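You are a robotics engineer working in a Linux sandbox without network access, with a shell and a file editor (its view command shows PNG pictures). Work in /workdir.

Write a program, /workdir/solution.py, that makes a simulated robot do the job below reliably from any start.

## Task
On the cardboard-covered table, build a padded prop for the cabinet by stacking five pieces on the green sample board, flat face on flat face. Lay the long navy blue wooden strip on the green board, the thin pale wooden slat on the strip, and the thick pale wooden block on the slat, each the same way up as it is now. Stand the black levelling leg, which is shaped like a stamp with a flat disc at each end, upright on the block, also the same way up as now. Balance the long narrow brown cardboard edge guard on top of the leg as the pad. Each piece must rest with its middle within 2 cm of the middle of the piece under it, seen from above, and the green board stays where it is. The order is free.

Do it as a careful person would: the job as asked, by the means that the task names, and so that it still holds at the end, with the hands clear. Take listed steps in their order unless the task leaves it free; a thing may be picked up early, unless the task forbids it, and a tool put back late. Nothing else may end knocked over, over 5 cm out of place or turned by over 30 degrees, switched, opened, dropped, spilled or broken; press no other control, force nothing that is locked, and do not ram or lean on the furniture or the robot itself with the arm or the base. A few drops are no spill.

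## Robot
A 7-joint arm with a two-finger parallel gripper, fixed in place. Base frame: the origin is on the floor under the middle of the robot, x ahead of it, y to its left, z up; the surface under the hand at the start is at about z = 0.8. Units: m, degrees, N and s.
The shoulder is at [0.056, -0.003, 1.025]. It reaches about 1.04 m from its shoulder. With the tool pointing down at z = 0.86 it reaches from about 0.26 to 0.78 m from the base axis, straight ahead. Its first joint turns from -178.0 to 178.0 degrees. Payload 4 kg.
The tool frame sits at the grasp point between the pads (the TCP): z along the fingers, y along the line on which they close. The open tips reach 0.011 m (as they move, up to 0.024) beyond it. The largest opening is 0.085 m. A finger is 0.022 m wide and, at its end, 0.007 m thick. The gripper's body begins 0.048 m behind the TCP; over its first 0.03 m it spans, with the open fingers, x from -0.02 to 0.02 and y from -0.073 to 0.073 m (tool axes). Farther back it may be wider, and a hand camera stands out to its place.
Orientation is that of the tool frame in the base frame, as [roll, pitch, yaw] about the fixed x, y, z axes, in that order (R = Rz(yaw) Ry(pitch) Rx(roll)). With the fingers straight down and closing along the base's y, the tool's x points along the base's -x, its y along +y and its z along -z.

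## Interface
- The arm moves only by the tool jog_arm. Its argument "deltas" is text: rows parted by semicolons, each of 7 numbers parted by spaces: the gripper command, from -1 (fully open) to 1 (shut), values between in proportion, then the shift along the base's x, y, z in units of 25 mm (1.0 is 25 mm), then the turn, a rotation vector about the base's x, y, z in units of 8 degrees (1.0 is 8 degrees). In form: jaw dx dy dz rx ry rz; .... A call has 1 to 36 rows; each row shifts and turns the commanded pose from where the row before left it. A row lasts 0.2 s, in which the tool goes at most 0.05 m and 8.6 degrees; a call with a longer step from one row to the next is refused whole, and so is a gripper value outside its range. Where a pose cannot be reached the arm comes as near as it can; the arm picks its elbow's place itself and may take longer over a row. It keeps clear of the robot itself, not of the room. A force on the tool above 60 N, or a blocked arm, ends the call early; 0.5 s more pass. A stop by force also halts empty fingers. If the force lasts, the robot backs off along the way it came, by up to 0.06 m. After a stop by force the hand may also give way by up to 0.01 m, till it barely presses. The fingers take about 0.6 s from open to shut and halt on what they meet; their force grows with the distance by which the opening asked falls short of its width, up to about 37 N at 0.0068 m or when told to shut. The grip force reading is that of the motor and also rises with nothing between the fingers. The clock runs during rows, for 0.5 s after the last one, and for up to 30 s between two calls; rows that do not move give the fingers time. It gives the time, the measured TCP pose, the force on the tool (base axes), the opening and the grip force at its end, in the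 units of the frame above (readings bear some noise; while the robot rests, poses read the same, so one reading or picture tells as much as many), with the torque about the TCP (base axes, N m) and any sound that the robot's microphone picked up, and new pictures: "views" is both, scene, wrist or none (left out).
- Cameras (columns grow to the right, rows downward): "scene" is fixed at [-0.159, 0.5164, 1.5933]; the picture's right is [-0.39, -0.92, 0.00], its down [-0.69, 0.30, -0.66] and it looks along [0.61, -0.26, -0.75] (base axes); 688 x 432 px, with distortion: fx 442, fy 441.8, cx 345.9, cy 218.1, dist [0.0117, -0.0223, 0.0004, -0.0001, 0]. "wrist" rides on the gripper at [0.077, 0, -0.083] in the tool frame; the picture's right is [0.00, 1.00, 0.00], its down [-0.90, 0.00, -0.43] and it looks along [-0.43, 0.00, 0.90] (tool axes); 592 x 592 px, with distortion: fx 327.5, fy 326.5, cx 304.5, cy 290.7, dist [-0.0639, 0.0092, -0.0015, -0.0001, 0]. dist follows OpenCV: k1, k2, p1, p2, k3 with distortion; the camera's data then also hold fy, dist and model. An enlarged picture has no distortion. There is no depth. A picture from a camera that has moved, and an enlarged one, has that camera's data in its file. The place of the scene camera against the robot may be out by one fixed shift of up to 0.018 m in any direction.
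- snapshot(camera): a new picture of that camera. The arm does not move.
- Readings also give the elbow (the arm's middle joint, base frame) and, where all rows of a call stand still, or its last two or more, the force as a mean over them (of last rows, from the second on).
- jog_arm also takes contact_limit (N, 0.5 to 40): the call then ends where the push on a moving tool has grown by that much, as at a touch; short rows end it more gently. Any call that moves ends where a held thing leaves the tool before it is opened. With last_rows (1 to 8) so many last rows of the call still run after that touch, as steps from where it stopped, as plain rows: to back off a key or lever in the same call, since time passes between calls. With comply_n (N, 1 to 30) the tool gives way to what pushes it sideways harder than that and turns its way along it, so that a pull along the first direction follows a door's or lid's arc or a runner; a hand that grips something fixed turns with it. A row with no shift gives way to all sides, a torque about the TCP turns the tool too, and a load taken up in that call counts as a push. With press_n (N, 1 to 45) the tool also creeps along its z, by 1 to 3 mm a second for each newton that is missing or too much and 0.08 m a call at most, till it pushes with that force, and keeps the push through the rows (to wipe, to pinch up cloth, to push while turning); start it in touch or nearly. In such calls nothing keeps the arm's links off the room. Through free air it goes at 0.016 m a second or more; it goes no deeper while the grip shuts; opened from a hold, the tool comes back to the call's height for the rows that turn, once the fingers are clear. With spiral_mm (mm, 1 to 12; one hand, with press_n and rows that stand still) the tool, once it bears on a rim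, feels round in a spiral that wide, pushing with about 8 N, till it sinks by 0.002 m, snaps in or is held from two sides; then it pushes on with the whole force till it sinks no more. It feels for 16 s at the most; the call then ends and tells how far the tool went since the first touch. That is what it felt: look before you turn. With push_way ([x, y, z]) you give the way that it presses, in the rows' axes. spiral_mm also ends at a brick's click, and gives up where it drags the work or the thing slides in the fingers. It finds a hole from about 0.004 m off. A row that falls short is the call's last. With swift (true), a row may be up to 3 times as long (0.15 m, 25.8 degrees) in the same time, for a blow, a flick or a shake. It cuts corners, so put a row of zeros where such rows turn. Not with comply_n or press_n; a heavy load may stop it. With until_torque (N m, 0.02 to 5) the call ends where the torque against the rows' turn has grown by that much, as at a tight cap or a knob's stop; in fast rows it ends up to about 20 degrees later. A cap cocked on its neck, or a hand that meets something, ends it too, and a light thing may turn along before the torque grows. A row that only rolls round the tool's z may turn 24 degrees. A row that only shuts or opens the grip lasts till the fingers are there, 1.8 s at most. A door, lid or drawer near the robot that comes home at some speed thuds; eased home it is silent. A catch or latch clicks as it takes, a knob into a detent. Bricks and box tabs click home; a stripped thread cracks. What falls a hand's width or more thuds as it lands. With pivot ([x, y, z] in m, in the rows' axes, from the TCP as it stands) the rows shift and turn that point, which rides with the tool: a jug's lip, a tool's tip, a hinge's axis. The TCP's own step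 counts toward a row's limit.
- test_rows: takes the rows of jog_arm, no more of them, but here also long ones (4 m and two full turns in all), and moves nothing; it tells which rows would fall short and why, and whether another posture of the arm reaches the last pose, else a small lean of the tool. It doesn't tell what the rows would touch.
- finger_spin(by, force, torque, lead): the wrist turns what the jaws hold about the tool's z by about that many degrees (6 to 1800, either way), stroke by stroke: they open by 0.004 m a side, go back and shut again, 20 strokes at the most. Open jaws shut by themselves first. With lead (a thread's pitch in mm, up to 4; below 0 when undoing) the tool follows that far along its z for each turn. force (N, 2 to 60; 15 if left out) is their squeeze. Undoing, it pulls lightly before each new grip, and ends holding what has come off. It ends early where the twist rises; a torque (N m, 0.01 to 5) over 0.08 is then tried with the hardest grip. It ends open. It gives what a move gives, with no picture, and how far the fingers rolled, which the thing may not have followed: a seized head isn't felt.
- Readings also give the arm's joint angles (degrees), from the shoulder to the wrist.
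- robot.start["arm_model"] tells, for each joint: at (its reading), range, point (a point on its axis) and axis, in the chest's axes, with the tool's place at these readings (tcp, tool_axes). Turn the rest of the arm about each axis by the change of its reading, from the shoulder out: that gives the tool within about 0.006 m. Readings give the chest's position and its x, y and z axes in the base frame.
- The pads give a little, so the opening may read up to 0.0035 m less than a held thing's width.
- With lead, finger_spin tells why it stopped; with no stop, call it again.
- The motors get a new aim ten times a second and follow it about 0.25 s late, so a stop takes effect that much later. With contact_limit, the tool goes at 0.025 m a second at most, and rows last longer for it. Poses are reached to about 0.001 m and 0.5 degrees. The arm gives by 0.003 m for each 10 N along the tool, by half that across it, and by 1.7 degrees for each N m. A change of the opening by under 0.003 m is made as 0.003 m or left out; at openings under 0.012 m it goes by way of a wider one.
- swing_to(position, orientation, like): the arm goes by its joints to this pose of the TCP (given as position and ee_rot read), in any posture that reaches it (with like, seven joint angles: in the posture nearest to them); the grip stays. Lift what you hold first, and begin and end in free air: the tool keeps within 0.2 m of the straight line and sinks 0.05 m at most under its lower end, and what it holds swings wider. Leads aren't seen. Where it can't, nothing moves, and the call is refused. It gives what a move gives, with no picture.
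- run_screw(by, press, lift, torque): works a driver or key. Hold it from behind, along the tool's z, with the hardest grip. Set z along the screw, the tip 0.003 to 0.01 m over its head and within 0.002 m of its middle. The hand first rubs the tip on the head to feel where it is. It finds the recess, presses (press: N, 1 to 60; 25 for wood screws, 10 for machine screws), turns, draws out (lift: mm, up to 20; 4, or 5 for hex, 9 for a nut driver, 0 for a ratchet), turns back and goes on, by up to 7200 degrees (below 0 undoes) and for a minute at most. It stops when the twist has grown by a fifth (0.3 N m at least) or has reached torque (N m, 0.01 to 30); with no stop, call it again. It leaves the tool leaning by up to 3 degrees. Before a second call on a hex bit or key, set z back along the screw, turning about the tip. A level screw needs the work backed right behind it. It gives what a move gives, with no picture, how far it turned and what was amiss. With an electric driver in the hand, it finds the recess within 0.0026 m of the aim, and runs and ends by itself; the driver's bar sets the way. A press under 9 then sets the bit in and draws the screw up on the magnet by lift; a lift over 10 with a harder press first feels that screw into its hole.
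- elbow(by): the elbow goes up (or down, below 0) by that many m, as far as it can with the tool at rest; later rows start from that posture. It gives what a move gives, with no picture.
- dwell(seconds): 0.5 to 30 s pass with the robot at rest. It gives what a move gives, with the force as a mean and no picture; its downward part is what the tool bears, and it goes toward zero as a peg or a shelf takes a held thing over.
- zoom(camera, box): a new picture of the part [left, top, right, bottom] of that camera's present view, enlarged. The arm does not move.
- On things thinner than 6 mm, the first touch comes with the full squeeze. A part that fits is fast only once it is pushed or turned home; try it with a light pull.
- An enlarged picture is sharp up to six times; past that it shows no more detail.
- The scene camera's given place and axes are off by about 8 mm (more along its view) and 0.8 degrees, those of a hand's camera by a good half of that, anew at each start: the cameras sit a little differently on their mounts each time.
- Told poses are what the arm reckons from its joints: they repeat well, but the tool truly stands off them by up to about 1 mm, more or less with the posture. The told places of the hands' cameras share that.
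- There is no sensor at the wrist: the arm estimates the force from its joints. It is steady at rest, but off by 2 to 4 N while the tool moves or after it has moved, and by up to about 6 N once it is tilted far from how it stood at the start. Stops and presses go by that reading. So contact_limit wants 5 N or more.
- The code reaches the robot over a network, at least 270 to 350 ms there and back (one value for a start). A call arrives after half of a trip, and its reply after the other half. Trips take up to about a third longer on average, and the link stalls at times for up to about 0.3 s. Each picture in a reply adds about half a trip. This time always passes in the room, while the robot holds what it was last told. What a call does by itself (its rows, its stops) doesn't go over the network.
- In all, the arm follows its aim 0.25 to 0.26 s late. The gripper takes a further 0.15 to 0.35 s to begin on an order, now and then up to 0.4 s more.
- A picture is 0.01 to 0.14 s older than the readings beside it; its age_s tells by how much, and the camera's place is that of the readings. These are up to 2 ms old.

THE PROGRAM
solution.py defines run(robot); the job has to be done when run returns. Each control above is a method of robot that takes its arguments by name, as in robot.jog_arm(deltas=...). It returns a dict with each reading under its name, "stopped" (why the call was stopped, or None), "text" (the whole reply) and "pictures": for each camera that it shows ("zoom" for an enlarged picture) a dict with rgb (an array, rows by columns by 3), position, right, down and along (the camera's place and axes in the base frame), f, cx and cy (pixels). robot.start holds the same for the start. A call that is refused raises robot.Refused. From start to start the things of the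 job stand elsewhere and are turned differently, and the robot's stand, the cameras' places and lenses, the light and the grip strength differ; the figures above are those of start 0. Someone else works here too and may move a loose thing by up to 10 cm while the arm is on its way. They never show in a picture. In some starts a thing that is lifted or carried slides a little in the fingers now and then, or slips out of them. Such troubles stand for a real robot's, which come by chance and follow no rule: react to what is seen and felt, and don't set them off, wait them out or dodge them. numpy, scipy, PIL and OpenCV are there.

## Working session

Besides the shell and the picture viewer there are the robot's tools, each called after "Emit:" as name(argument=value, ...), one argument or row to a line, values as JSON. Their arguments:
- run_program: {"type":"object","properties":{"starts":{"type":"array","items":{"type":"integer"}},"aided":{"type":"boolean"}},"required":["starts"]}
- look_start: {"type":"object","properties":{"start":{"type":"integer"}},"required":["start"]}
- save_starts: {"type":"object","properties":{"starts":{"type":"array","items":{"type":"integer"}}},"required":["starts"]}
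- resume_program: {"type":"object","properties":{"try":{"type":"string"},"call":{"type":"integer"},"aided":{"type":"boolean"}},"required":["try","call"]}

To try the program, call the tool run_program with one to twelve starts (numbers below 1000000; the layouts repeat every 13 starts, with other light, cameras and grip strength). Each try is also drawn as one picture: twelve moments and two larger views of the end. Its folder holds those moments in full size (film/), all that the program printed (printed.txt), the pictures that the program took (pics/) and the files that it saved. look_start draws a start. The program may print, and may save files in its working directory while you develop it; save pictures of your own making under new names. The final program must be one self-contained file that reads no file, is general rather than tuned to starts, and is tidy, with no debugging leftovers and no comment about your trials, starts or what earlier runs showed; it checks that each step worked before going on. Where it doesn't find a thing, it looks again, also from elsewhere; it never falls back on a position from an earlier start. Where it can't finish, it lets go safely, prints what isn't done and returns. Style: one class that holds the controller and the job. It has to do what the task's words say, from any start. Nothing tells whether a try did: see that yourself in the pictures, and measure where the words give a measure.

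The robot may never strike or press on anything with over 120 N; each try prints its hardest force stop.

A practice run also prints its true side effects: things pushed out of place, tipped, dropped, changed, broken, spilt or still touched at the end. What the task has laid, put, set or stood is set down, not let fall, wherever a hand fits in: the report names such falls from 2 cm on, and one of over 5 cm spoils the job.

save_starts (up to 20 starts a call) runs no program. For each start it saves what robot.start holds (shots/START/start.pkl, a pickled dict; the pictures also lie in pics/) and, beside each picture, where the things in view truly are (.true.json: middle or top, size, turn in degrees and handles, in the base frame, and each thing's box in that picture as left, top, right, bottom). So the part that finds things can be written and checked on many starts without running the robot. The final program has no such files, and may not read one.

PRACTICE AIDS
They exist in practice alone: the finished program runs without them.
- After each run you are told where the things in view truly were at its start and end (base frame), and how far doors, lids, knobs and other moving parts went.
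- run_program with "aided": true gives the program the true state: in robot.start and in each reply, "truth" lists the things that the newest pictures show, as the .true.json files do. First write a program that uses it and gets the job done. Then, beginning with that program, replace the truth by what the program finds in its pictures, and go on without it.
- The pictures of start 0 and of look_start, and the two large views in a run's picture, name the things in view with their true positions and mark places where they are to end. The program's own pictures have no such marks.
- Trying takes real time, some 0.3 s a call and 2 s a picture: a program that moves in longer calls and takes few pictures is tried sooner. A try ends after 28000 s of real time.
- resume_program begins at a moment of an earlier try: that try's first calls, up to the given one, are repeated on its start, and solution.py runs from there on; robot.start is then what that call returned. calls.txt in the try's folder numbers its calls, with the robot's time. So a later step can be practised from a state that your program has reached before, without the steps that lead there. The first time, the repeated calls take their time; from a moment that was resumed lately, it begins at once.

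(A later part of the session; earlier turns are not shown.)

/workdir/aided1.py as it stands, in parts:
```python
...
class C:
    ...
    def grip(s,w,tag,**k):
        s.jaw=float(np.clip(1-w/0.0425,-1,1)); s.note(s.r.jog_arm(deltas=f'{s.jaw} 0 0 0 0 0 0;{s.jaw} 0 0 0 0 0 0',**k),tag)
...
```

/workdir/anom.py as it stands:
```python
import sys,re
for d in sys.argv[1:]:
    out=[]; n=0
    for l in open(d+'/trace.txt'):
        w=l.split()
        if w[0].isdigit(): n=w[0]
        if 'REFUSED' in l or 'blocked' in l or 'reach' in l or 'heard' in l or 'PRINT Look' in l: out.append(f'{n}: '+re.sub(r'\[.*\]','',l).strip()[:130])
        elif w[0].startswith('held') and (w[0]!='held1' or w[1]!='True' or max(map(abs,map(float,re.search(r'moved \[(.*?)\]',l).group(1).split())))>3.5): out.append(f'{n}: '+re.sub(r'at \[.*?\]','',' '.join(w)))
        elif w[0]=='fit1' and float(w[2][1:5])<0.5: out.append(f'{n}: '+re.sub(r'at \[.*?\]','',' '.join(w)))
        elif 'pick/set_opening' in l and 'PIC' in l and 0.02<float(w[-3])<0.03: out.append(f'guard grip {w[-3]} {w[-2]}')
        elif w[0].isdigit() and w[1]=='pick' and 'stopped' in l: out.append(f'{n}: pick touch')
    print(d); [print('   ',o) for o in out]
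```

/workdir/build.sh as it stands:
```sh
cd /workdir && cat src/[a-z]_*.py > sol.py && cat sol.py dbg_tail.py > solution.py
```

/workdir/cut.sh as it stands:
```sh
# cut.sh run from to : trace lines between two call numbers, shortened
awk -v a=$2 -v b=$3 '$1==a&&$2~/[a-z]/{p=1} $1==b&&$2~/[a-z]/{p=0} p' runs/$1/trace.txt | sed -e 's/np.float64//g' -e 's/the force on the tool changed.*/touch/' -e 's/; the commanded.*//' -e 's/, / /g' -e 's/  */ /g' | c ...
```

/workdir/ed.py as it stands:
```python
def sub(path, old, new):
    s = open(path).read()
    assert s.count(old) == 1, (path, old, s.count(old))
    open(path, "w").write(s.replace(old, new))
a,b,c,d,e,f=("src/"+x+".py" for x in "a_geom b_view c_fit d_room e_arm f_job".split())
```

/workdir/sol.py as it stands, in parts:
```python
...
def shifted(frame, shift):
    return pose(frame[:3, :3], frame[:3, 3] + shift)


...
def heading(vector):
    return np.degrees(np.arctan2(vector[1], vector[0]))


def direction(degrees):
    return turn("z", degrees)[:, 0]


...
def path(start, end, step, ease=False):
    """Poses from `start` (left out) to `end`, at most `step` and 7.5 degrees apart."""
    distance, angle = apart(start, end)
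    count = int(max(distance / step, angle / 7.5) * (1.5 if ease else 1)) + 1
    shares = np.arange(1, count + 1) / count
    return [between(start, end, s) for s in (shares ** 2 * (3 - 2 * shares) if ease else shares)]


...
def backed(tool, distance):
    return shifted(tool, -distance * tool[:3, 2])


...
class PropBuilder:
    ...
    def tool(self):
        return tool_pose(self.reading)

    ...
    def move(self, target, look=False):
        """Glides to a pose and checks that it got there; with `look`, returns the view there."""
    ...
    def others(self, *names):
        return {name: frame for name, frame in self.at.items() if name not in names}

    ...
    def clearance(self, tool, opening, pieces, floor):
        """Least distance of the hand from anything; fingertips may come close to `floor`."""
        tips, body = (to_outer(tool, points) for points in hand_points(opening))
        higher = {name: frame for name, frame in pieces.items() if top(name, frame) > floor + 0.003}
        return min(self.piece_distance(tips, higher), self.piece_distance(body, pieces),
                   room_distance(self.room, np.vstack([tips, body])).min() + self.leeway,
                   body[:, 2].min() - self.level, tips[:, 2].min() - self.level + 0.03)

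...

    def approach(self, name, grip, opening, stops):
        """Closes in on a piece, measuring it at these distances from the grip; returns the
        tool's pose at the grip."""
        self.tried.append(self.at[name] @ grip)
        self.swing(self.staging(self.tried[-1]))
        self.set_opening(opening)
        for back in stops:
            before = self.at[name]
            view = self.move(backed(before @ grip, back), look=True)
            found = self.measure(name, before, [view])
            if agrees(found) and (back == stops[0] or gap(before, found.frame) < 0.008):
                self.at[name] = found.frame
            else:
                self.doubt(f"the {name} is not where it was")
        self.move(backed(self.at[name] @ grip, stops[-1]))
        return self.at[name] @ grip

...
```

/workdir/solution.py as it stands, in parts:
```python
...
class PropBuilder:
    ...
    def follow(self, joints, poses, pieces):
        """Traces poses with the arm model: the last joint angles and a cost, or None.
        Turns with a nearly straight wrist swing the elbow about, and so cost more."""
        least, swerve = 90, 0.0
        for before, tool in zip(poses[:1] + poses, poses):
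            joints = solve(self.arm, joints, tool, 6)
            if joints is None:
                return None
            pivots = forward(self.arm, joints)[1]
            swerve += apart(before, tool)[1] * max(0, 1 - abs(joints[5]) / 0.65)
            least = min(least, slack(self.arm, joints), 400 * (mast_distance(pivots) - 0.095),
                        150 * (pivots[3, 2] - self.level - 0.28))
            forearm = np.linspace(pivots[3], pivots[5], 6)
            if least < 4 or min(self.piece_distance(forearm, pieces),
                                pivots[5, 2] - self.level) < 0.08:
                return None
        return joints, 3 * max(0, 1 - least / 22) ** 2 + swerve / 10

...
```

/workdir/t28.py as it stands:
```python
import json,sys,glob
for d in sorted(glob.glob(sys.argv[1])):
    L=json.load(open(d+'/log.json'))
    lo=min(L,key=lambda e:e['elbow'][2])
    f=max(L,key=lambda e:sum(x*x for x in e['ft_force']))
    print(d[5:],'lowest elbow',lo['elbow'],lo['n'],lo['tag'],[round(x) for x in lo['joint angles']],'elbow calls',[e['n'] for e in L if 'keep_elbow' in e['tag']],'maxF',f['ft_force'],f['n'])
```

```bash
cd /workdir && grep -H "PLAN guard" runs/02[24]_*/trace.txt | cut -c6-150; sh cut.sh 024_start116 77 82;  sh cut.sh 024_start116 90 101; sh cut.sh 022_start128 84 96
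```

```text
022_start120/trace.txt:PLAN guard: guard(r0.60 yaw47 lean24 > r0.45 yaw64 lean24 z1.011 up0.03 c0.7/0.8)
022_start120/trace.txt:PLAN guard: guard(r0.64 yaw42 lean36 > r0.45 yaw64 lean36 z1.011 up0.03 c0.0/0.2)
022_start127/trace.txt:PLAN guard: guard(r0.61 yaw50 lean24 > r0.41 yaw69 lean24 z1.012 up0.03 c0.7/0.8)
022_start128/trace.txt:PLAN guard: guard(r0.60 yaw56 lean24 > r0.42 yaw70 lean24 z1.011 up0.03 c0.7/0.8)
022_start128/trace.txt:PLAN guard: guard(r0.56 yaw62 lean12 > r0.42 yaw69 lean12 z1.011 up0.03 c3.4/3.6)
022_start129/trace.txt:PLAN guard: guard(r0.55 yaw51 lean24 > r0.35 yaw54 lean24 z1.010 up0.03 c0.8/1.0)
022_start129/trace.txt:PLAN guard: guard(r0.54 yaw52 lean45 > r0.34 yaw55 lean45 z1.010 up0.03 c1.4/1.6)
022_start130/trace.txt:PLAN guard: guard(r0.55 yaw51 lean24 > r0.37 yaw72 lean24 z1.012 up0.03 c0.7/0.8)
022_start131/trace.txt:PLAN guard: guard(r0.60 yaw52 lean24 > r0.40 yaw58 lean24 z1.011 up0.03 c0.7/0.8)
022_start132/trace.txt:PLAN guard: guard(r0.54 yaw57 lean36 > r0.42 yaw87 lean36 z1.012 up0.03 c0.0/0.3)
022_start132/trace.txt:PLAN guard: guard(r0.47 yaw56 lean24 > r0.42 yaw86 lean24 z1.012 up0.03 c0.7/0.9)
022_start132/trace.txt:PLAN guard: guard(r0.48 yaw-126 lean24 > r0.42 yaw-96 lean24 z1.013 up0.03 c0.7/1.5)
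022_start133/trace.txt:PLAN guard: guard(r0.60 yaw47 lean24 > r0.45 yaw64 lean24 z1.011 up0.03 c0.7/0.8)
022_start133/trace.txt:PLAN guard: guard(r0.60 yaw47 lean24 > r0.45 yaw64 lean24 z1.012 up0.03 c1.7/1.8)
022_start133/trace.txt:PLAN guard: guard(r0.45 yaw65 lean26 > r0.45 yaw64 lean26 z1.012 up0.03 c1.7/1.8)
022_start134/trace.txt:PLAN guard: guard(r0.55 yaw52 lean24 > r0.35 yaw62 lean24 z1.012 up0.03 c0.7/0.8)
022_start135/trace.txt:PLAN guard: guard(r0.59 yaw52 lean36 > r0.39 yaw53 lean36 z1.011 up0.03 c0.5/0.7)
022_start135/trace.txt:PLAN guard: guard(r0.60 yaw53 lean12 > r0.40 yaw52 lean12 z1.011 up0.03 c1.3/1.5)
022_start136/trace.txt:PLAN guard: guard(r0.53 yaw-103 lean24 > r0.52 yaw-67 lean24 z1.011 up0.03 c0.7/0.9)
022_start136/trace.txt:PLAN guard: guard(r0.56 yaw-96 lean36 > r0.51 yaw-68 lean36 z1.012 up0.03 c0.0/0.4)
022_start137/trace.txt:PLAN guard: guard(r0.55 yaw51 lean12 > r0.38 yaw53 lean12 z1.013 up0.03 c1.7/1.9)
024_start116/trace.txt:PLAN guard: guard(r0.55 yaw51 lean24 > r0.35 yaw53 lean24 z1.010 up0.03 c0.8/1.0)
024_start116/trace.txt:PLAN guard: guard(r0.49 yaw-127 lean12 > r0.36 yaw-128 lean12 z1.010 up0.03 c2.8/3.1)
024_start117/trace.txt:PLAN guard: guard(r0.55 yaw51 lean24 > r0.37 yaw72 lean24 z1.011 up0.03 c0.7/0.8)
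024_start118/trace.txt:PLAN guard: guard(r0.60 yaw52 lean24 > r0.40 yaw56 lean24 z1.011 up0.03 c0.7/0.8)
024_start120/trace.txt:PLAN guard: guard(r0.60 yaw47 lean24 > r0.45 yaw63 lean24 z1.010 up0.03 c0.7/0.8)
024_start120/trace.txt:PLAN guard: guard(r0.60 yaw47 lean24 > r0.45 yaw63 lean24 z1.011 up0.03 c1.7/1.8)
024_start121/trace.txt:PLAN guard: guard(r0.55 yaw51 lean24 > r0.35 yaw62 lean24 z1.012 up0.03 c0.7/0.8)
024_start122/trace.txt:PLAN guard: guard(r0.59 yaw52 lean36 > r0.39 yaw50 lean36 z1.012 up0.03 c0.5/0.7)
024_start122/trace.txt:PLAN guard: guard(r0.60 yaw51 lean12 > r0.40 yaw49 lean12 z1.012 up0.03 c1.3/1.5)
024_start126/trace.txt:PLAN guard: guard(r0.53 yaw56 lean24 > r0.37 yaw76 lean24 z1.013 up0.03 c0.7/0.8)
024_start127/trace.txt:PLAN guard: guard(r0.61 yaw50 lean24 > r0.41 yaw68 lean24 z1.012 up0.03 c0.7/0.8)
024_start128/trace.txt:PLAN guard: guard(r0.60 yaw56 lean24 > r0.42 yaw71 lean24 z1.011 up0.03 c0.7/0.8)
77 pick/approach/swing 199.0 [0.352 0.3681 1.1401] [179.8 0.0 103.1] J [51 22 -1 62 0 96 51] F [-1.8 0.0 -0.8] 0.0852 0.1 
78 pick/approach/set_opening 200.6 [0.3521 0.368 1.1401] [179.8 0.0 103.1] J [51 22 -1 62 0 96 51] F [-1.7 0.2 -0.7] 0.0545 0.1 
79 pick/approach/move/glide 203.3 [0.4093 0.3892 0.9173] [-179.7 -23.8 102.9] J [29 31 -8 96 -25 46 83] F [-0.2 0.4 -0.6] 0.0545 0.0 
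80 pick/approach/move/glide 204.5 [0.4091 0.3893 0.917] [-179.7 -23.8 102.9] J [29 31 -8 96 -25 46 83] F [-0.5 0.1 -0.5] 0.0545 0.0 PIC
 fit1 guard m0.95/1.00 s10/10 at [0.3986 0.4356 0.8098] tilt 0.2 moved [ 0.5 -0. 1. ] err [-0.4 0.6 -3.2] 0
81 pick/approach/move/glide 205.9 [0.407 0.3982 0.8946] [-179.9 -24.3 103.0] J [31 33 -8 98 -27 43 85] F [-1.1 -0.2 1.0] 0.0545 0.0 PIC
 fit1 guard m0.14/0.85 s1/9 at [0.3874 0.4297 0.8107] tilt 0.2 moved [-11.2 -5.9 0.8] err [ 0.4 33.7 -2.3] 0
PRINT Looking again: the guard is not where it was.
90 pick/approach/set_opening 235.5 [0.3651 0.3574 1.1397] [-179.9 0.1 -77.2] J [50 22 0 62 0 96 -126] F [-1.6 0.3 1.2] 0.0545 0.2 
91 pick/approach/move/glide 238.1 [0.3719 0.3917 0.9253] [179.7 -12.4 -77.4] J [58 38 3 76 7 75 -136] F [-0.8 0.8 1.1] 0.0545 0.0 
92 pick/approach/move/glide 239.4 [0.3717 0.3915 0.9253] [180.0 -11.9 -76.9] J [58 38 3 77 7 74 -135] F [-1.2 0.5 0.7] 0.0545 0.0 PIC
 fit1 guard m0.95/1.00 s10/10 at [0.3777 0.3674 0.8106] tilt 0.1 moved [ 0.4 -0.2 -0.5] err [-1.3 0.4 -2.4] 0
93 pick/approach/move/glide 240.8 [0.3737 0.3857 0.8995] [-180.0 -11.9 -77.4] J [58 39 3 80 7 70 -136] F [-1.9 1.1 0.2] 0.0545 0.0 PIC
 fit1 guard m0.95/1.00 s9/9 at [0.3778 0.3675 0.8103] tilt 0.2 moved [ 0.2 0.1 -0.3] err [-1.2 0.5 -2.7] 0
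94 pick/approach/move/glide 242.6 [0.3756 0.3793 0.8654] [179.7 -12.3 -77.3] J [58 41 3 83 7 65 -136] F [-2.5 0.1 0.8] 0.0545 0.1 PIC
 fit1 guard m0.00/1.00 s0/0 at [0.3774 0.3694 0.811 ] tilt 0.2 moved [-0.4 1.9 0.7] err [-1.6 2.4 -2. ] 0
95 pick/approach/move/glide 244.0 [0.3748 0.3812 0.866] [179.7 -12.3 -76.8] J [58 41 3 83 8 65 -136] F [-2.5 0.0 0.2] 0.0545 0.0 
96 pick 247.0 [0.3764 0.3729 0.8272] [179.9 -11.9 -77.3] J [57 43 3 87 8 58 -137] F [-2.6 0.8 0.6] 0.0545 0.1 
97 pick/set_opening 249.4 [0.3764 0.3731 0.8275] [-180.0 -11.9 -77.3] J [57 43 3 87 8 58 -137] F [-2.5 0.9 0.7] 0.0276 11.9 PIC
98 carry/move/glide 252.6 [0.3765 0.3733 1.0688] [-180.0 -11.8 -77.3] J [57 31 4 62 7 95 -131] F [-2.2 1.6 0.6] 0.0276 12.3 PIC
 held15 True guard m0.00/0.94 s0/0 at [0.3773 0.3696 1.0522] tilt 0.4 moved [-0. 0. -0.] err [-0.7 2.6 -1.8] 0
99 carry/move/glide 254.6 [0.3337 0.3096 1.0683] [-179.7 -11.9 -79.2] J [58 20 4 79 8 89 -134] F [-1.6 1.5 0.9] 0.0276 12.2 PIC
 held15 True guard m0.00/0.98 s0/0 at [0.3342 0.3058 1.0516] tilt 0.3 moved [-0.3 -0.1 -0.2] err [-0.8 2.8 -1.4] 0
 fit1 leg m0.79/0.93 s8/9 at [0.3022 0.2591 0.9588] tilt 0.1 moved [ 0.5 -0.3 0.1] err [ 0.2 0.1 -2.2] 0
100 carry/move/glide 256.5 [0.3006 0.2636 1.0688] [-179.7 -11.4 -80.6] J [58 12 4 90 8 86 -135] F [-2.1 1.6 0.5] 0.0276 11.7 PIC
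 held15 True guard m0.00/0.98 s0/0 at [0.301 0.2599 1.0524] tilt 0.7 moved [0.1 0. 0.4] err [-1. 2.9 -1.6] 1
84 let_go/set_opening 218.2 [0.3814 0.2652 0.9708] [179.4 -66.2 126.5] J [-33 90 -101 96 30 71 68] F [-1.1 -2.0 -1.2] 0.0853 0.0 
85 move 220.1 [0.4351 0.1913 1.0112] [179.3 -66.2 126.5] J [-36 87 -104 82 25 86 73] F [-2.7 0.8 -0.9] 0.0853 0.0 PIC
 fit1 leg m0.96/0.99 s21/22 at [0.3786 0.2702 0.9602] tilt 0.1 moved [-0.1 0.2 0.1] err [ 0.6 0.2 -0.8] 0
PLAN guard: guard(r0.60 yaw56 lean24 > r0.42 yaw70 lean24 z1.011 up0.03 c0.7/0.8)
86 pick/approach/swing/rise 222.3 [0.4611 0.2042 1.1302] [179.3 -66.1 126.6] J [-29 77 -110 67 19 95 68] F [0.0 -1.9 -2.6] 0.0853 0.1 
87 pick/approach/swing 228.1 [0.3826 0.3417 1.1404] [179.9 0.0 103.3] J [46 22 -2 62 1 96 56] F [0.4 -1.4 0.0] 0.0853 0.0 
88 pick/approach/set_opening 229.8 [0.3828 0.3417 1.1401] [179.9 0.0 103.0] J [46 22 -2 62 1 96 56] F [0.5 -1.6 0.4] 0.0543 0.0 
89 pick/approach/move 232.8 [0.4842 0.4001 0.919] [179.9 -23.8 103.0] J [26 38 -9 82 -21 54 82] F [-0.3 -2.4 1.2] 0.0543 0.1 PIC
 fit1 guard m0.95/1.00 s10/10 at [0.4736 0.4461 0.8117] tilt 0.2 moved [ 0.1 -0.9 0.5] err [ 0.6 0.1 -1.3] 0
90 pick/approach/move 234.2 [0.4815 0.4084 0.8972] [179.8 -24.5 103.0] J [26 40 -10 83 -22 50 82] F [-1.1 -0.4 0.7] 0.0543 0.1 PIC
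 fit1 guard m0.95/1.00 s9/9 at [0.4738 0.4461 0.8119] tilt 0.2 moved [ 0.2 -0. 0.3] err [ 0.8 0.1 -1.1] 0
91 pick/approach/move 235.9 [0.4789 0.4232 0.8649] [179.8 -23.8 103.5] J [28 43 -10 83 -21 46 82] F [1.6 -1.6 0.8] 0.0543 0.1 PIC
 fit1 guard m0.00/0.73 s0/0 at [0.4667 0.4442 0.8125] tilt 0.2 moved [-7.1 -1.9 0.5] err [-14.3 71.2 -0.5] 0
92 pick/approach/move 237.3 [0.4723 0.4205 0.8665] [179.7 -23.8 103.0] J [28 42 -10 85 -21 45 82] F [1.0 -0.6 0.0] 0.0543 0.1 
93 pick 240.5 [0.4679 0.4374 0.8286] [-179.9 -24.1 102.8] J [29 47 -11 85 -22 41 82] F [-0.2 -2.2 1.2] 0.0543 0.1 
94 pick/set_opening 242.2 [0.4677 0.4375 0.8284] [-179.9 -24.1 102.8] J [29 47 -11 85 -22 41 82] F [-0.3 -2.1 1.2] 0.0275 18.3 PIC
PRINT Looking again: the guard does not sit rightly in the fingers.
95 clear_hand/let_go/set_opening 244.0 [0.4678 0.4375 0.8284] [-179.9 -24.1 102.8] J [29 47 -11 85 -22 41 82] F [-0.2 -2.2 1.3] 0.0537 0.0 
```

```bash
cd /workdir && cat > v/e5.py <<'EOF'
import sys; sys.path.insert(0,'/workdir')
from ed import *
sub(f,'''    def approach(self, name, grip, opening, stops):
''','''    def vantage(self, name, tool):
        """Where to take the last look before a grip. From so close, the long guard's end shows
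        only if the hand stands a little farther along it."""
        ahead = shifted(tool, 0.035 * direction(heading(tool[:3, 0])))
        clear = self.clearance(ahead, self.opening, self.others(name), self.level) > 0.01
        return ahead if name == "guard" and clear else tool

    def approach(self, name, grip, opening, stops):
''')
sub(f,'''            view = self.move(backed(before @ grip, back), look=True)
''','''            stop = backed(before @ grip, back)
            view = self.move(self.vantage(name, stop) if back == stops[-1] else stop, look=True)
''')
EOF
python3 v/e5.py && sh build.sh && awk 'length>100' sol.py; python3 -c "import solution"
```

```text
(no output)
```

Emit:
run_program(
  starts=[119,128,121,130,135,132,123,124,125,129,133,136],
  aided=true,
)

```text
start 119: the program ran to its end; ended at 475 s after 174 calls; force stops 0; side effects: none; picture: runs/025_start119/film.png
truly, at the start (base frame, m): filler offcut middle [0.633, 0.258, 0.809], turned -45.0 degrees; sage finish sample middle [0.472, 0.086, 0.806], turned -38.0 degrees; face frame rail middle [0.23, 0.421, 0.809], turned 45.0 degrees; corner block middle [0.613, 0.155, 0.83], turned -45.0 degrees; levelling leg middle [0.604, 0.499, 0.855], turned 137.0 degrees; cardboard edge guard middle [0.435, 0.4, 0.813], turned -77.0 degrees
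truly, at the end (base frame, m): filler offcut middle [0.474, 0.087, 0.821], turned -128.0 degrees; sage finish sample middle [0.472, 0.086, 0.806], turned -38.0 degrees; face frame rail middle [0.475, 0.086, 0.84], turned -38.0 degrees; corner block middle [0.475, 0.087, 0.88], turned -128.0 degrees; levelling leg middle [0.476, 0.089, 0.961], turned 52.0 degrees; cardboard edge guard middle [0.476, 0.087, 1.025], turned -83.0 degrees
truly, parts that move: impact driver trigger slides from 0 (shut) to 8 (open) mm: -0 at the start, -0 to -0 on the way, -0 at the end; impact driver direction switch slides from 0 (shut) to 8 (open) mm: 0 at the start, 0 to 0 on the way, 0 at the end; compact drill direction switch slides from 0 (shut) to 8 (open) mm: 0 at the start, 0 to 0 on the way, 0 at the end; compact drill trigger slides from 0 (shut) to 8 (open) mm: -0 at the start, -0 to -0 on the way, -0 at the end; near hanging rail screw slides from 0 (shut) to 8 (open) mm: 0 at the start, 0 to 0 on the way, 0 at the end
14 park block
24 Looking again: the block slipped out of the fingers.
31 park block
40 Looking again: the block slipped out of the fingers.
47 park block
106 Looking again: the block slipped out of the fingers.
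138 replan leg
173 The prop is built.
calls 174 real 1259 gaps [3, 1, 1, 3, 2]

start 128: the program ran to its end; ended at 311 s after 113 calls; force stops 0; side effects: none; picture: runs/025_start128/film.png
truly, at the start (base frame, m): filler offcut middle [0.654, 0.301, 0.809], turned -45.0 degrees; sage finish sample middle [0.377, 0.269, 0.806], turned -10.0 degrees; face frame rail middle [0.23, 0.492, 0.809], turned 45.0 degrees; corner block middle [0.617, 0.214, 0.83], turned -45.0 degrees; levelling leg middle [0.555, 0.592, 0.855], turned 166.0 degrees; cardboard edge guard middle [0.473, 0.446, 0.813], turned -77.0 degrees; small hardware box middle [0.196, 0.688, 0.849], turned -63.0 degrees
truly, at the end (base frame, m): filler offcut middle [0.378, 0.27, 0.821], turned -100.0 degrees; sage finish sample middle [0.377, 0.269, 0.806], turned -10.0 degrees; face frame rail middle [0.378, 0.269, 0.84], turned -10.0 degrees; corner block middle [0.379, 0.269, 0.88], turned -100.0 degrees; levelling leg middle [0.379, 0.271, 0.961], turned -129.0 degrees; cardboard edge guard middle [0.379, 0.274, 1.025], turned -70.0 degrees
truly, parts that move: impact driver trigger slides from 0 (shut) to 8 (open) mm: -0 at the start, -0 to -0 on the way, -0 at the end; impact driver direction switch slides from 0 (shut) to 8 (open) mm: 0 at the start, 0 to 0 on the way, 0 at the end; near hanging rail screw slides from 0 (shut) to 8 (open) mm: 0 at the start, 0 to 0 on the way, 0 at the end; compact drill direction switch slides from 0 (shut) to 8 (open) mm: 0 at the start, 0 to 0 on the way, 0 at the end
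9 park block
113 The prop is built.
calls 114 real 849 gaps [2, 1, 2, 1, 3]

start 121: the program ran to its end; ended at 363 s after 128 calls; force stops 0; side effects: none; picture: runs/025_start121/film.png
truly, at the start (base frame, m): filler offcut middle [0.614, 0.272, 0.809], turned -45.0 degrees; sage finish sample middle [0.34, 0.213, 0.806], turned 128.0 degrees; face frame rail middle [0.194, 0.456, 0.809], turned 45.0 degrees; corner block middle [0.496, 0.261, 0.83], turned -45.0 degrees; levelling leg middle [0.588, 0.514, 0.855], turned 42.0 degrees; cardboard edge guard middle [0.4, 0.435, 0.813], turned -77.0 degrees; compact drill direction switch middle [0.492, -0.252, 0.951], slid to 0.0 (shut 0.0, open 0.008); compact drill middle [0.462, -0.287, 0.93], turned -135.0 degrees; compact drill trigger middle [0.478, -0.272, 0.94], slid to -0.0 (shut 0.0, open 0.008); battery pack middle [0.495, -0.255, 0.822], turned -135.0 degrees; impact driver trigger middle [0.714, 0.021, 0.832], slid to -0.0 (shut 0.0, open 0.008); impact driver direction switch middle [0.719, -0.005, 0.835], slid to 0.0 (shut 0.0, open 0.008)
truly, at the end (base frame, m): filler offcut middle [0.34, 0.214, 0.821], turned -37.0 degrees; sage finish sample middle [0.34, 0.213, 0.806], turned 128.0 degrees; face frame rail middle [0.342, 0.212, 0.84], turned 53.0 degrees; corner block middle [0.342, 0.212, 0.88], turned -36.0 degrees; levelling leg middle [0.342, 0.212, 0.961], turned 73.0 degrees; cardboard edge guard middle [0.342, 0.214, 1.025], turned -81.0 degrees
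truly, parts that move: compact drill direction switch slides from 0 (shut) to 8 (open) mm: 0 at the start, 0 to 0 on the way, 0 at the end; compact drill trigger slides from 0 (shut) to 8 (open) mm: -0 at the start, -0 to -0 on the way, -0 at the end; impact driver trigger slides from 0 (shut) to 8 (open) mm: -0 at the start, -0 to -0 on the way, -0 at the end; impact driver direction switch slides from 0 (shut) to 8 (open) mm: 0 at the start, 0 to 0 on the way, 0 at the end; near hanging rail screw slides from 0 (shut) to 8 (open) mm: 0 at the start, 0 to 0 on the way, 0 at the end
16 Looking again: the strip does not sit rightly in the fingers.
83 Looking again: the leg slipped out of the fingers.
98 replan leg
128 The prop is built.
calls 129 real 1003 gaps [1, 2, 0, 1, 2]

start 130: the program ran to its end; ended at 301 s after 109 calls; force stops 0; side effects: none; picture: runs/025_start130/film.png
truly, at the start (base frame, m): filler offcut middle [0.561, 0.241, 0.809], turned -45.0 degrees; sage finish sample middle [0.397, 0.166, 0.806], turned 38.0 degrees; face frame rail middle [0.194, 0.456, 0.809], turned 45.0 degrees; corner block middle [0.537, 0.113, 0.83], turned -45.0 degrees; levelling leg middle [0.593, 0.54, 0.855], turned -126.0 degrees; cardboard edge guard middle [0.399, 0.435, 0.813], turned -77.0 degrees; small hardware box middle [0.16, 0.653, 0.849], turned -63.0 degrees
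truly, at the end (base frame, m): filler offcut middle [0.398, 0.165, 0.821], turned -53.0 degrees; sage finish sample middle [0.397, 0.166, 0.806], turned 38.0 degrees; face frame rail middle [0.398, 0.166, 0.84], turned 38.0 degrees; corner block middle [0.399, 0.166, 0.88], turned -53.0 degrees; levelling leg middle [0.399, 0.165, 0.961], turned 141.0 degrees; cardboard edge guard middle [0.399, 0.164, 1.025], turned -83.0 degrees
truly, parts that move: near hanging rail screw slides from 0 (shut) to 8 (open) mm: 0 at the start, 0 to 0 on the way, 0 at the end; compact drill direction switch slides from 0 (shut) to 8 (open) mm: 0 at the start, 0 to 0 on the way, 0 at the end; impact driver direction switch slides from 0 (shut) to 8 (open) mm: 0 at the start, 0 to 0 on the way, 0 at the end; impact driver trigger slides from 0 (shut) to 8 (open) mm: -0 at the start, -0 to -0 on the way, -0 at the end; compact drill trigger slides from 0 (shut) to 8 (open) mm: -0 at the start, -0 to -0 on the way, -0 at the end
83 Looking again: the guard is not where it was.
109 The prop is built.
calls 110 real 833 gaps [1, 2, 1, 2, 1]

start 135: the program ran to its end; ended at 287 s after 102 calls; force stops 0; side effects: none; picture: runs/025_start135/film.png
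truly, at the start (base frame, m): filler offcut middle [0.629, 0.335, 0.809], turned -45.0 degrees; sage finish sample middle [0.326, 0.302, 0.806], turned 25.0 degrees; face frame rail middle [0.23, 0.492, 0.809], turned 45.0 degrees; corner block middle [0.527, 0.123, 0.83], turned -45.0 degrees; levelling leg middle [0.593, 0.574, 0.855], turned 151.0 degrees; cardboard edge guard middle [0.435, 0.47, 0.813], turned -77.0 degrees; small hardware box middle [0.196, 0.688, 0.849], turned -63.0 degrees
truly, at the end (base frame, m): filler offcut middle [0.327, 0.301, 0.821], turned -65.0 degrees; sage finish sample middle [0.326, 0.302, 0.806], turned 25.0 degrees; face frame rail middle [0.327, 0.301, 0.84], turned 25.0 degrees; corner block middle [0.327, 0.3, 0.88], turned -65.0 degrees; levelling leg middle [0.327, 0.299, 0.961], turned -170.0 degrees; cardboard edge guard middle [0.326, 0.3, 1.025], turned -80.0 degrees
truly, parts that move: impact driver trigger slides from 0 (shut) to 8 (open) mm: -0 at the start, -0 to -0 on the way, -0 at the end; impact driver direction switch slides from 0 (shut) to 8 (open) mm: 0 at the start, 0 to 0 on the way, 0 at the end; near hanging rail screw slides from 0 (shut) to 8 (open) mm: 0 at the start, 0 to 0 on the way, 0 at the end
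102 The prop is built.
calls 103 real 798 gaps [1, 0, 1, 1, 1]

start 132: the program ran to its end; ended at 351 s after 120 calls; force stops 0; side effects: none; picture: runs/025_start132/film.png
truly, at the start (base frame, m): filler offcut middle [0.633, 0.258, 0.809], turned -45.0 degrees; sage finish sample middle [0.472, 0.086, 0.806], turned -38.0 degrees; face frame rail middle [0.23, 0.421, 0.809], turned 45.0 degrees; corner block middle [0.613, 0.155, 0.83], turned -45.0 degrees; levelling leg middle [0.604, 0.499, 0.855], turned 137.0 degrees; cardboard edge guard middle [0.435, 0.4, 0.813], turned -77.0 degrees; compact drill direction switch middle [0.528, -0.287, 0.951], slid to 0.0 (shut 0.0, open 0.008); compact drill middle [0.498, -0.322, 0.93], turned -135.0 degrees; compact drill trigger middle [0.513, -0.307, 0.94], slid to -0.0 (shut 0.0, open 0.008)
truly, at the end (base frame, m): filler offcut middle [0.474, 0.085, 0.821], turned -128.0 degrees; sage finish sample middle [0.472, 0.086, 0.806], turned -38.0 degrees; face frame rail middle [0.474, 0.085, 0.84], turned -38.0 degrees; corner block middle [0.474, 0.084, 0.88], turned -128.0 degrees; levelling leg middle [0.473, 0.085, 0.961], turned 54.0 degrees; cardboard edge guard middle [0.473, 0.084, 1.025], turned -83.0 degrees
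truly, parts that move: compact drill direction switch slides from 0 (shut) to 8 (open) mm: 0 at the start, 0 to 0 on the way, 0 at the end; compact drill trigger slides from 0 (shut) to 8 (open) mm: -0 at the start, -0 to -0 on the way, -0 at the end; near hanging rail screw slides from 0 (shut) to 8 (open) mm: 0 at the start, 0 to 0 on the way, 0 at the end; impact driver trigger slides from 0 (shut) to 8 (open) mm: -0 at the start, -0 to -0 on the way, -0 at the end; impact driver direction switch slides from 0 (shut) to 8 (open) mm: 0 at the start, 0 to 0 on the way, 0 at the end
14 park block
120 The prop is built.
calls 121 real 980 gaps [1, 1, 2, 1, 1]

start 123: the program ran to its end; ended at 312 s after 113 calls; force stops 0; side effects: none; picture: runs/025_start123/film.png
truly, at the start (base frame, m): filler offcut middle [0.76, 0.053, 0.809], turned -45.0 degrees; sage finish sample middle [0.571, -0.074, 0.806], turned -60.0 degrees; face frame rail middle [0.336, 0.244, 0.809], turned 45.0 degrees; corner block middle [0.7, -0.004, 0.83], turned -45.0 degrees; levelling leg middle [0.618, 0.4, 0.855], turned 179.0 degrees; cardboard edge guard middle [0.541, 0.223, 0.813], turned -77.0 degrees
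truly, at the end (base frame, m): filler offcut middle [0.57, -0.075, 0.821], turned 31.0 degrees; sage finish sample middle [0.571, -0.074, 0.806], turned -60.0 degrees; face frame rail middle [0.57, -0.074, 0.84], turned 121.0 degrees; corner block middle [0.57, -0.074, 0.88], turned 31.0 degrees; levelling leg middle [0.57, -0.075, 0.961], turned 165.0 degrees; cardboard edge guard middle [0.571, -0.075, 1.025], turned -74.0 degrees
truly, parts that move: near hanging rail screw slides from 0 (shut) to 8 (open) mm: 0 at the start, 0 to 0 on the way, 0 at the end; impact driver trigger slides from 0 (shut) to 8 (open) mm: -0 at the start, -0 to -0 on the way, -0 at the end; impact driver direction switch slides from 0 (shut) to 8 (open) mm: 0 at the start, 0 to 0 on the way, 0 at the end; compact drill direction switch slides from 0 (shut) to 8 (open) mm: 0 at the start, 0 to 0 on the way, 0 at the end; compact drill trigger slides from 0 (shut) to 8 (open) mm: -0 at the start, -0 to -0 on the way, -0 at the end
8 park block
113 The prop is built.
calls 114 real 888 gaps [1, 0, 0, 0, 1]

start 124: the program ran to its end; ended at 318 s after 105 calls; force stops 0; side effects: none; picture: runs/025_start124/film.png
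truly, at the start (base frame, m): filler offcut middle [0.588, 0.276, 0.809], turned -45.0 degrees; sage finish sample middle [0.312, 0.292, 0.806], turned 132.0 degrees; face frame rail middle [0.194, 0.456, 0.809], turned 45.0 degrees; corner block middle [0.538, 0.172, 0.83], turned -45.0 degrees; levelling leg middle [0.511, 0.593, 0.855], turned -19.0 degrees; cardboard edge guard middle [0.399, 0.435, 0.813], turned -77.0 degrees; compact drill direction switch middle [0.492, -0.252, 0.951], slid to 0.0 (shut 0.0, open 0.008); compact drill middle [0.463, -0.287, 0.93], turned -135.0 degrees; compact drill trigger middle [0.478, -0.271, 0.94], slid to -0.0 (shut 0.0, open 0.008); impact driver trigger middle [0.714, 0.022, 0.832], slid to -0.0 (shut 0.0, open 0.008); impact driver direction switch middle [0.719, -0.004, 0.835], slid to 0.0 (shut 0.0, open 0.008); impact driver middle [0.711, 0.045, 0.832], turned 125.0 degrees; battery pack middle [0.495, -0.254, 0.822], turned -135.0 degrees; battery pack middle [0.825, 0.07, 0.833], turned 125.0 degrees
truly, at the end (base frame, m): filler offcut middle [0.312, 0.291, 0.821], turned -93.0 degrees; sage finish sample middle [0.312, 0.292, 0.806], turned 132.0 degrees; face frame rail middle [0.311, 0.292, 0.84], turned -3.0 degrees; corner block middle [0.311, 0.292, 0.88], turned -93.0 degrees; levelling leg middle [0.316, 0.292, 0.961], turned 45.0 degrees; cardboard edge guard middle [0.316, 0.294, 1.025], turned -78.0 degrees
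truly, parts that move: compact drill direction switch slides from 0 (shut) to 8 (open) mm: 0 at the start, 0 to 0 on the way, 0 at the end; compact drill trigger slides from 0 (shut) to 8 (open) mm: -0 at the start, -0 to -0 on the way, -0 at the end; impact driver trigger slides from 0 (shut) to 8 (open) mm: -0 at the start, -0 to -0 on the way, -0 at the end; impact driver direction switch slides from 0 (shut) to 8 (open) mm: 0 at the start, 0 to 0 on the way, 0 at the end; near hanging rail screw slides from 0 (shut) to 8 (open) mm: 0 at the start, 0 to 0 on the way, 0 at the end
74 replan leg
105 The prop is built.
calls 106 real 878 gaps [0, 2, 2, 5, 2]

start 125: the program ran to its end; ended at 302 s after 112 calls; force stops 0; side effects: none; picture: runs/025_start125/film.png
truly, at the start (base frame, m): filler offcut middle [0.619, 0.336, 0.809], turned -45.0 degrees; sage finish sample middle [0.327, 0.296, 0.806], turned -47.0 degrees; face frame rail middle [0.194, 0.527, 0.809], turned 45.0 degrees; corner block middle [0.453, 0.173, 0.83], turned -45.0 degrees; levelling leg middle [0.586, 0.603, 0.855], turned 167.0 degrees; cardboard edge guard middle [0.399, 0.506, 0.813], turned -77.0 degrees; small hardware box middle [0.16, 0.724, 0.849], turned -63.0 degrees
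truly, at the end (base frame, m): filler offcut middle [0.328, 0.297, 0.821], turned 43.0 degrees; sage finish sample middle [0.327, 0.296, 0.806], turned -47.0 degrees; face frame rail middle [0.329, 0.296, 0.84], turned 133.0 degrees; corner block middle [0.329, 0.298, 0.88], turned 43.0 degrees; levelling leg middle [0.331, 0.297, 0.961], turned -135.0 degrees; cardboard edge guard middle [0.331, 0.298, 1.025], turned -77.0 degrees
truly, parts that move: near hanging rail screw slides from 0 (shut) to 8 (open) mm: 0 at the start, 0 to 0 on the way, 0 at the end; impact driver trigger slides from 0 (shut) to 8 (open) mm: -0 at the start, -0 to -0 on the way, -0 at the end; compact drill direction switch slides from 0 (shut) to 8 (open) mm: 0 at the start, 0 to 0 on the way, 0 at the end
85 Looking again: the guard is not where it was.
112 The prop is built.
calls 113 real 835 gaps [2, 1, 1, 3, 1]

start 129: the program ran to its end; ended at 246 s after 95 calls; force stops 0; side effects: none; picture: runs/025_start129/film.png
truly, at the start (base frame, m): filler offcut middle [0.563, 0.269, 0.809], turned -45.0 degrees; sage finish sample middle [0.304, 0.259, 0.806], turned 10.0 degrees; face frame rail middle [0.194, 0.456, 0.809], turned 45.0 degrees; corner block middle [0.457, 0.224, 0.83], turned -45.0 degrees; levelling leg middle [0.537, 0.555, 0.855], turned 162.0 degrees; cardboard edge guard middle [0.399, 0.435, 0.813], turned -77.0 degrees
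truly, at the end (base frame, m): filler offcut middle [0.304, 0.259, 0.821], turned -80.0 degrees; sage finish sample middle [0.304, 0.259, 0.806], turned 10.0 degrees; face frame rail middle [0.304, 0.259, 0.84], turned 10.0 degrees; corner block middle [0.305, 0.258, 0.88], turned -80.0 degrees; levelling leg middle [0.305, 0.259, 0.961], turned -129.0 degrees; cardboard edge guard middle [0.305, 0.259, 1.025], turned -81.0 degrees
truly, parts that move: impact driver trigger slides from 0 (shut) to 8 (open) mm: -0 at the start, -0 to -0 on the way, -0 at the end; impact driver direction switch slides from 0 (shut) to 8 (open) mm: 0 at the start, 0 to 0 on the way, 0 at the end; compact drill direction switch slides from 0 (shut) to 8 (open) mm: 0 at the start, 0 to 0 on the way, 0 at the end; near hanging rail screw slides from 0 (shut) to 8 (open) mm: 0 at the start, 0 to 0 on the way, 0 at the end
95 The prop is built.
calls 96 real 685 gaps [0, 1, 2, 1, 1]

start 133: the program ran to its end; ended at 303 s after 114 calls; force stops 0; side effects: none; picture: runs/025_start133/film.png
truly, at the start (base frame, m): filler offcut middle [0.574, 0.362, 0.809], turned -45.0 degrees; sage finish sample middle [0.436, 0.254, 0.806], turned 127.0 degrees; face frame rail middle [0.194, 0.527, 0.809], turned 45.0 degrees; corner block middle [0.537, 0.184, 0.83], turned -45.0 degrees; levelling leg middle [0.496, 0.662, 0.855], turned 155.0 degrees; cardboard edge guard middle [0.399, 0.506, 0.813], turned -77.0 degrees; impact driver trigger middle [0.714, 0.092, 0.832], slid to -0.0 (shut 0.0, open 0.008); impact driver direction switch middle [0.719, 0.066, 0.835], slid to 0.0 (shut 0.0, open 0.008); impact driver middle [0.711, 0.116, 0.832], turned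 125.0 degrees; compact drill direction switch middle [0.492, -0.181, 0.951], slid to 0.0 (shut 0.0, open 0.008); compact drill middle [0.463, -0.216, 0.93], turned -135.0 degrees; battery pack middle [0.825, 0.141, 0.833], turned 125.0 degrees; compact drill trigger middle [0.478, -0.201, 0.94], slid to -0.0 (shut 0.0, open 0.008)
truly, at the end (base frame, m): filler offcut middle [0.436, 0.254, 0.821], turned 37.0 degrees; sage finish sample middle [0.436, 0.254, 0.806], turned 127.0 degrees; face frame rail middle [0.436, 0.254, 0.84], turned 127.0 degrees; corner block middle [0.436, 0.255, 0.88], turned -143.0 degrees; levelling leg middle [0.437, 0.256, 0.961], turned -158.0 degrees; cardboard edge guard middle [0.437, 0.258, 1.025], turned -83.0 degrees
truly, parts that move: impact driver trigger slides from 0 (shut) to 8 (open) mm: -0 at the start, -0 to -0 on the way, -0 at the end; impact driver direction switch slides from 0 (shut) to 8 (open) mm: 0 at the start, 0 to 0 on the way, 0 at the end; compact drill direction switch slides from 0 (shut) to 8 (open) mm: 0 at the start, 0 to 0 on the way, 0 at the end; compact drill trigger slides from 0 (shut) to 8 (open) mm: -0 at the start, -0 to -0 on the way, -0 at the end; near hanging rail screw slides from 0 (shut) to 8 (open) mm: 0 at the start, 0 to 0 on the way, 0 at the end
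8 park block
114 The prop is built.
calls 115 real 875 gaps [1, 1, 1, 2, 1]

start 136: the program ran to its end; ended at 346 s after 123 calls; force stops 0; side effects: none; picture: runs/025_start136/film.png
truly, at the start (base frame, m): filler offcut middle [0.76, 0.053, 0.809], turned -45.0 degrees; sage finish sample middle [0.571, -0.074, 0.806], turned -60.0 degrees; face frame rail middle [0.336, 0.244, 0.809], turned 45.0 degrees; corner block middle [0.7, -0.004, 0.83], turned -45.0 degrees; levelling leg middle [0.618, 0.4, 0.855], turned 179.0 degrees; cardboard edge guard middle [0.541, 0.223, 0.813], turned -77.0 degrees
truly, at the end (base frame, m): filler offcut middle [0.571, -0.075, 0.821], turned 31.0 degrees; sage finish sample middle [0.571, -0.074, 0.806], turned -60.0 degrees; face frame rail middle [0.57, -0.078, 0.84], turned 121.0 degrees; corner block middle [0.571, -0.078, 0.88], turned 31.0 degrees; levelling leg middle [0.573, -0.081, 0.961], turned 174.0 degrees; cardboard edge guard middle [0.572, -0.08, 1.025], turned -119.0 degrees
truly, parts that move: near hanging rail screw slides from 0 (shut) to 8 (open) mm: 0 at the start, 0 to 0 on the way, 0 at the end; compact drill direction switch slides from 0 (shut) to 8 (open) mm: 0 at the start, 0 to 0 on the way, 0 at the end; compact drill trigger slides from 0 (shut) to 8 (open) mm: -0 at the start, -0 to -0 on the way, -0 at the end; impact driver trigger slides from 0 (shut) to 8 (open) mm: -0 at the start, -0 to -0 on the way, -0 at the end; impact driver direction switch slides from 0 (shut) to 8 (open) mm: 0 at the start, 0 to 0 on the way, 0 at the end
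7 park block
78 Looking again: the leg is not where it was.
123 The prop is built.
calls 124 real 960 gaps [1, 2, 1, 3, 2]
```

```bash
cd /workdir; python3 t28.py 'runs/025*'; python3 anom.py runs/025_* | grep -v "held15 True guard m0.00/[01].[90]" | cut -c1-170; sh cut.sh 025_start121 9 18
```

```text
025_start119 lowest elbow [0.377, 0.1409, 1.2641] 69 pick [25, 55, 2, 61, -1, 64, -68] elbow calls [] maxF [-0.6, 0.6, 3.8] 55
025_start121 lowest elbow [0.4029, 0.1069, 1.243] 15 pick [18, 59, -2, 55, -12, 73, -60] elbow calls [] maxF [-2.4, 4.9, -0.8] 80
025_start123 lowest elbow [0.4199, 0.0641, 1.233] 31 pick [11, 60, 6, 50, 6, 62, -56] elbow calls [] maxF [-0.9, -0.4, 4.2] 50
025_start124 lowest elbow [0.283, 0.249, 1.2798] 73 pick/set_opening [49, 53, 5, 103, 27, -45, -16] elbow calls [] maxF [-3.2, 1.8, -2.2] 77
025_start125 lowest elbow [0.3711, 0.182, 1.2421] 16 pick [31, 59, 1, 52, -1, 69, -75] elbow calls [] maxF [0.9, -2.4, -2.8] 4
025_start128 lowest elbow [0.3951, 0.1569, 1.2249] 32 pick/set_opening [26, 62, -2, 47, 2, 72, 108] elbow calls [] maxF [-3.2, -0.9, -2.8] 94
025_start129 lowest elbow [0.2989, 0.2271, 1.286] 63 pick [44, 52, 4, 106, 27, -46, -15] elbow calls [] maxF [-4.7, 2.0, 1.2] 63
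025_start130 lowest elbow [0.3061, 0.2532, 1.2528] 63 pick [47, 57, -1, 104, -6, -55, 3] elbow calls [] maxF [-3.8, 1.4, 1.6] 60
025_start132 lowest elbow [0.375, 0.142, 1.2651] 36 pick [25, 55, 2, 61, -2, 64, -68] elbow calls [] maxF [0.2, -4.5, -0.8] 86
025_start133 lowest elbow [0.2659, 0.2781, 1.264] 82 pick [54, 55, 7, 93, 30, -38, -23] elbow calls [] maxF [-1.7, 0.1, 2.9] 108
025_start135 lowest elbow [0.377, 0.1848, 1.231] 23 pick [31, 61, 2, 49, -2, 71, -75] elbow calls [] maxF [0.1, -2.3, 3.1] 41
025_start136 lowest elbow [0.4211, 0.061, 1.233] 30 pick [10, 60, 5, 50, 6, 62, -55] elbow calls [] maxF [-5.0, -1.0, 0.7] 87
runs/025_start119
    24: PRINT Looking again: the block slipped out of the fingers.
    40: PRINT Looking again: the block slipped out of the fingers.
    57: held1 True block m0.86/0.92 s20/22  tilt 0.3 moved [ 0.4 0.5 -4. ] err [ 0.5 0.4 -2. ] 1
    92: held1 True slat m0.98/1.00 s26/26  tilt 0.2 moved [-0.4 0.7 -4.9] err [-0.6 0.4 -0.6] 90
    106: PRINT Looking again: the block slipped out of the fingers.
    138: held7 True leg m0.92/1.00 s6/6  tilt 11.8 moved [ -3.8 -1.7 -12.8] err [-0.9 0.1 0.8] 12
    153: REFUSED pick/approach/swing it found no way there; nothing moved
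    guard grip 0.0276 20.0
    164: held15 False guard m0.37/0.85 s1/3  tilt 0.1 moved [0. 0. 0.] err [ 0.3 -0.2 -0.5] 0
runs/025_start121
    16: PRINT Looking again: the strip does not sit rightly in the fingers.
    55: held1 True slat m0.98/1.00 s26/26  tilt 0.0 moved [-0.3 0.1 -5. ] err [-2.2 1.2 0.1] 90
    83: 83 carry/move/glide 229.6  0.0 25.4 stopped in row 6: the held thing left the tool; the commanded pose is now the measured one hea
    83: PRINT Looking again: the leg slipped out of the fingers.
    98: held7 True leg m0.64/0.79 s6/9  tilt 23.7 moved [ -2. -3.4 -18.4] err [ 0. -0.5 -0.6] 24
    99: held7 True leg m0.61/0.78 s5/8  tilt 23.5 moved [ 0.8 0.7 -0.5] err [ 0.9 0.3 -1.9] 24
    guard grip 0.0276 15.6
runs/025_start123
    guard grip 0.0276 21.5
runs/025_start124
    24: held15 True strip m0.71/0.78 s19/19  tilt 0.0 moved [ 0.2 -0.1 0.2] err [-2. 1.5 -2.9] 0
    74: held7 True leg m0.78/0.94 s4/5  tilt 11.9 moved [ -2.2 -4.4 -11.7] err [-0.5 -1.2 -3. ] 11
    guard grip 0.0275 20.3
runs/025_start125
    85: fit1 guard m0.00/0.00 s0/4  tilt 0.1 moved [0. 0. 0.] err [ 73.1 -35.4 -0.1] 0
    85: PRINT Looking again: the guard is not where it was.
    guard grip 0.0275 11.3
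runs/025_start128
    guard grip 0.0275 20.3
runs/025_start129
    16: held15 True strip m0.74/0.67 s19/22  tilt 0.0 moved [0.1 0.5 0.1] err [-1.2 0.9 -1.2] 0
    20: held1 True strip m0.98/1.00 s22/22  tilt 0.2 moved [ 0. -0.1 -3.9] err [ 0.2 0.8 -1.2] 0
    guard grip 0.0275 13.8
    86: held15 True guard m0.00/0.89 s0/0  tilt 0.4 moved [-0. -0. -0.3] err [ 0. -1.2 -1.6] 0
runs/025_start130
    19: held15 True strip m0.66/0.60 s18/20  tilt 0.2 moved [ 0.2 -0.3 0.1] err [-0.1 0.4 -0.8] 0
    20: held15 True strip m0.89/0.77 s18/20  tilt 0.2 moved [-0.2 0.4 -0.2] err [-0.1 0.6 -0.4] 0
    83: fit1 guard m0.00/0.00 s0/5  tilt 0.1 moved [0. 0. 0.] err [83.5 32.6 -1.2] 0
    83: PRINT Looking again: the guard is not where it was.
    guard grip 0.0276 24.2
runs/025_start132
    38: held15 True strip m0.73/0.72 s20/22  tilt 0.2 moved [ 0.2 -0.2 0.2] err [ 0.9 -0.2 -0.5] 0
    guard grip 0.0277 21.8
    111: held15 False guard m0.37/0.83 s1/3  tilt 0.2 moved [0. 0. 0.] err [ 0.5 -0.7 -0.8] 0
runs/025_start133
    34: held15 True strip m0.73/0.79 s18/18  tilt 0.2 moved [-0.2 -0. -0.1] err [-0.1 -0.9 0.5] 0
    37: held15 True strip m0.74/0.75 s20/22  tilt 0.1 moved [ 0.4 0.4 -5.3] err [0.8 0. 0.9] 0
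    guard grip 0.0277 9.2
runs/025_start135
    25: held15 True strip m0.69/0.63 s18/22  tilt 0.2 moved [-0.2 -0.1 0.3] err [-0.2 0.5 -1.5] 0
    27: held1 True strip m0.92/0.92 s22/22  tilt 0.4 moved [-0.4 -0.2 -6. ] err [-0.8 -0. -1.1] 0
    guard grip 0.0276 25.7
runs/025_start136
    78: fit1 leg m0.02/0.02 s1/22  tilt 0.0 moved [-1.9 -1.5 -0. ] err [-16.6 69.2 -1.9] 0
    78: PRINT Looking again: the leg is not where it was.
    guard grip 0.0276 10.1
    110: held15 True guard m0.50/0.86 s2/3  tilt 1.9 moved [-0.2 1.7 2.8] err [0.8 0.2 3.1] 0
9 pick/approach/set_opening 38.9 [0.4827 0.2058 1.1399] [179.9 -0.2 -45.4] J [26 22 0 62 0 96 -71] F [1.5 -1.7 0.6] 0.0852 0.1 
10 pick/approach/move/glide 42.0 [0.6335 0.2519 0.9145] [-179.7 15.3 -44.6] J [16 56 -2 42 -12 88 -61] F [0.5 -1.3 0.8] 0.0852 0.1 
11 pick/approach/move/glide 43.3 [0.6345 0.252 0.9159] [179.9 15.0 -45.3] J [16 56 -2 42 -11 89 -62] F [0.7 -1.1 0.1] 0.0852 0.1 PIC
 fit1 strip m0.96/0.97 s24/25 at [0.6139 0.2726 0.8089] tilt 0.0 moved [0.2 0.2 0.8] err [-0.1 0.6 -0.1] 0
12 pick/approach/move/glide 44.7 [0.6291 0.2571 0.8909] [179.9 15.0 -45.3] J [17 56 -2 46 -12 85 -62] F [1.3 -1.2 1.2] 0.0852 0.1 PIC
 fit1 strip m0.86/0.87 s22/24 at [0.6138 0.2726 0.809 ] tilt 0.0 moved [-0.1 -0. 0.1] err [-0.2 0.6 -0. ] 0
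13 pick/approach/move/glide 46.4 [0.6231 0.2636 0.8598] [-179.6 15.0 -45.0] J [17 57 -2 51 -12 79 -61] F [0.9 1.5 0.7] 0.0852 0.1 PIC
 fit1 strip m0.76/0.72 s20/22 at [0.6139 0.2728 0.8093] tilt 0.0 moved [0.1 0.1 0.3] err [-0.1 0.8 0.3] 0
14 pick/approach/move/glide 47.9 [0.6231 0.2628 0.8568] [179.8 14.7 -45.2] J [18 57 -2 50 -11 79 -61] F [1.9 0.4 1.0] 0.0852 0.0 
15 pick 50.9 [0.6162 0.2709 0.8202] [-179.8 15.0 -45.0] J [18 59 -2 55 -12 73 -60] F [0.5 1.3 -0.4] 0.0852 0.1 
16 pick/set_opening 53.1 [0.6163 0.2707 0.8205] [-179.8 14.9 -45.1] J [18 59 -2 55 -12 73 -60] F [0.7 0.7 -0.7] 0.076 33.5 PIC
PRINT Looking again: the strip does not sit rightly in the fingers.
17 clear_hand/let_go/set_opening 54.9 [0.6164 0.2708 0.8205] [-179.8 14.9 -45.0] J [18 59 -2 54 -12 73 -60] F [0.7 0.5 -0.7] 0.0852 0.1 
```

```bash
cd /workdir && python3 - <<'EOF'
s=open('solution.py').read()
s2=s.replace("+ swerve / 10","+ 0 * swerve").replace("150 * (pivots[3, 2] - self.level - 0.28)","90")
assert s2!=s
open('solution.py','w').write(s2)
EOF
```

```text
(no output)
```

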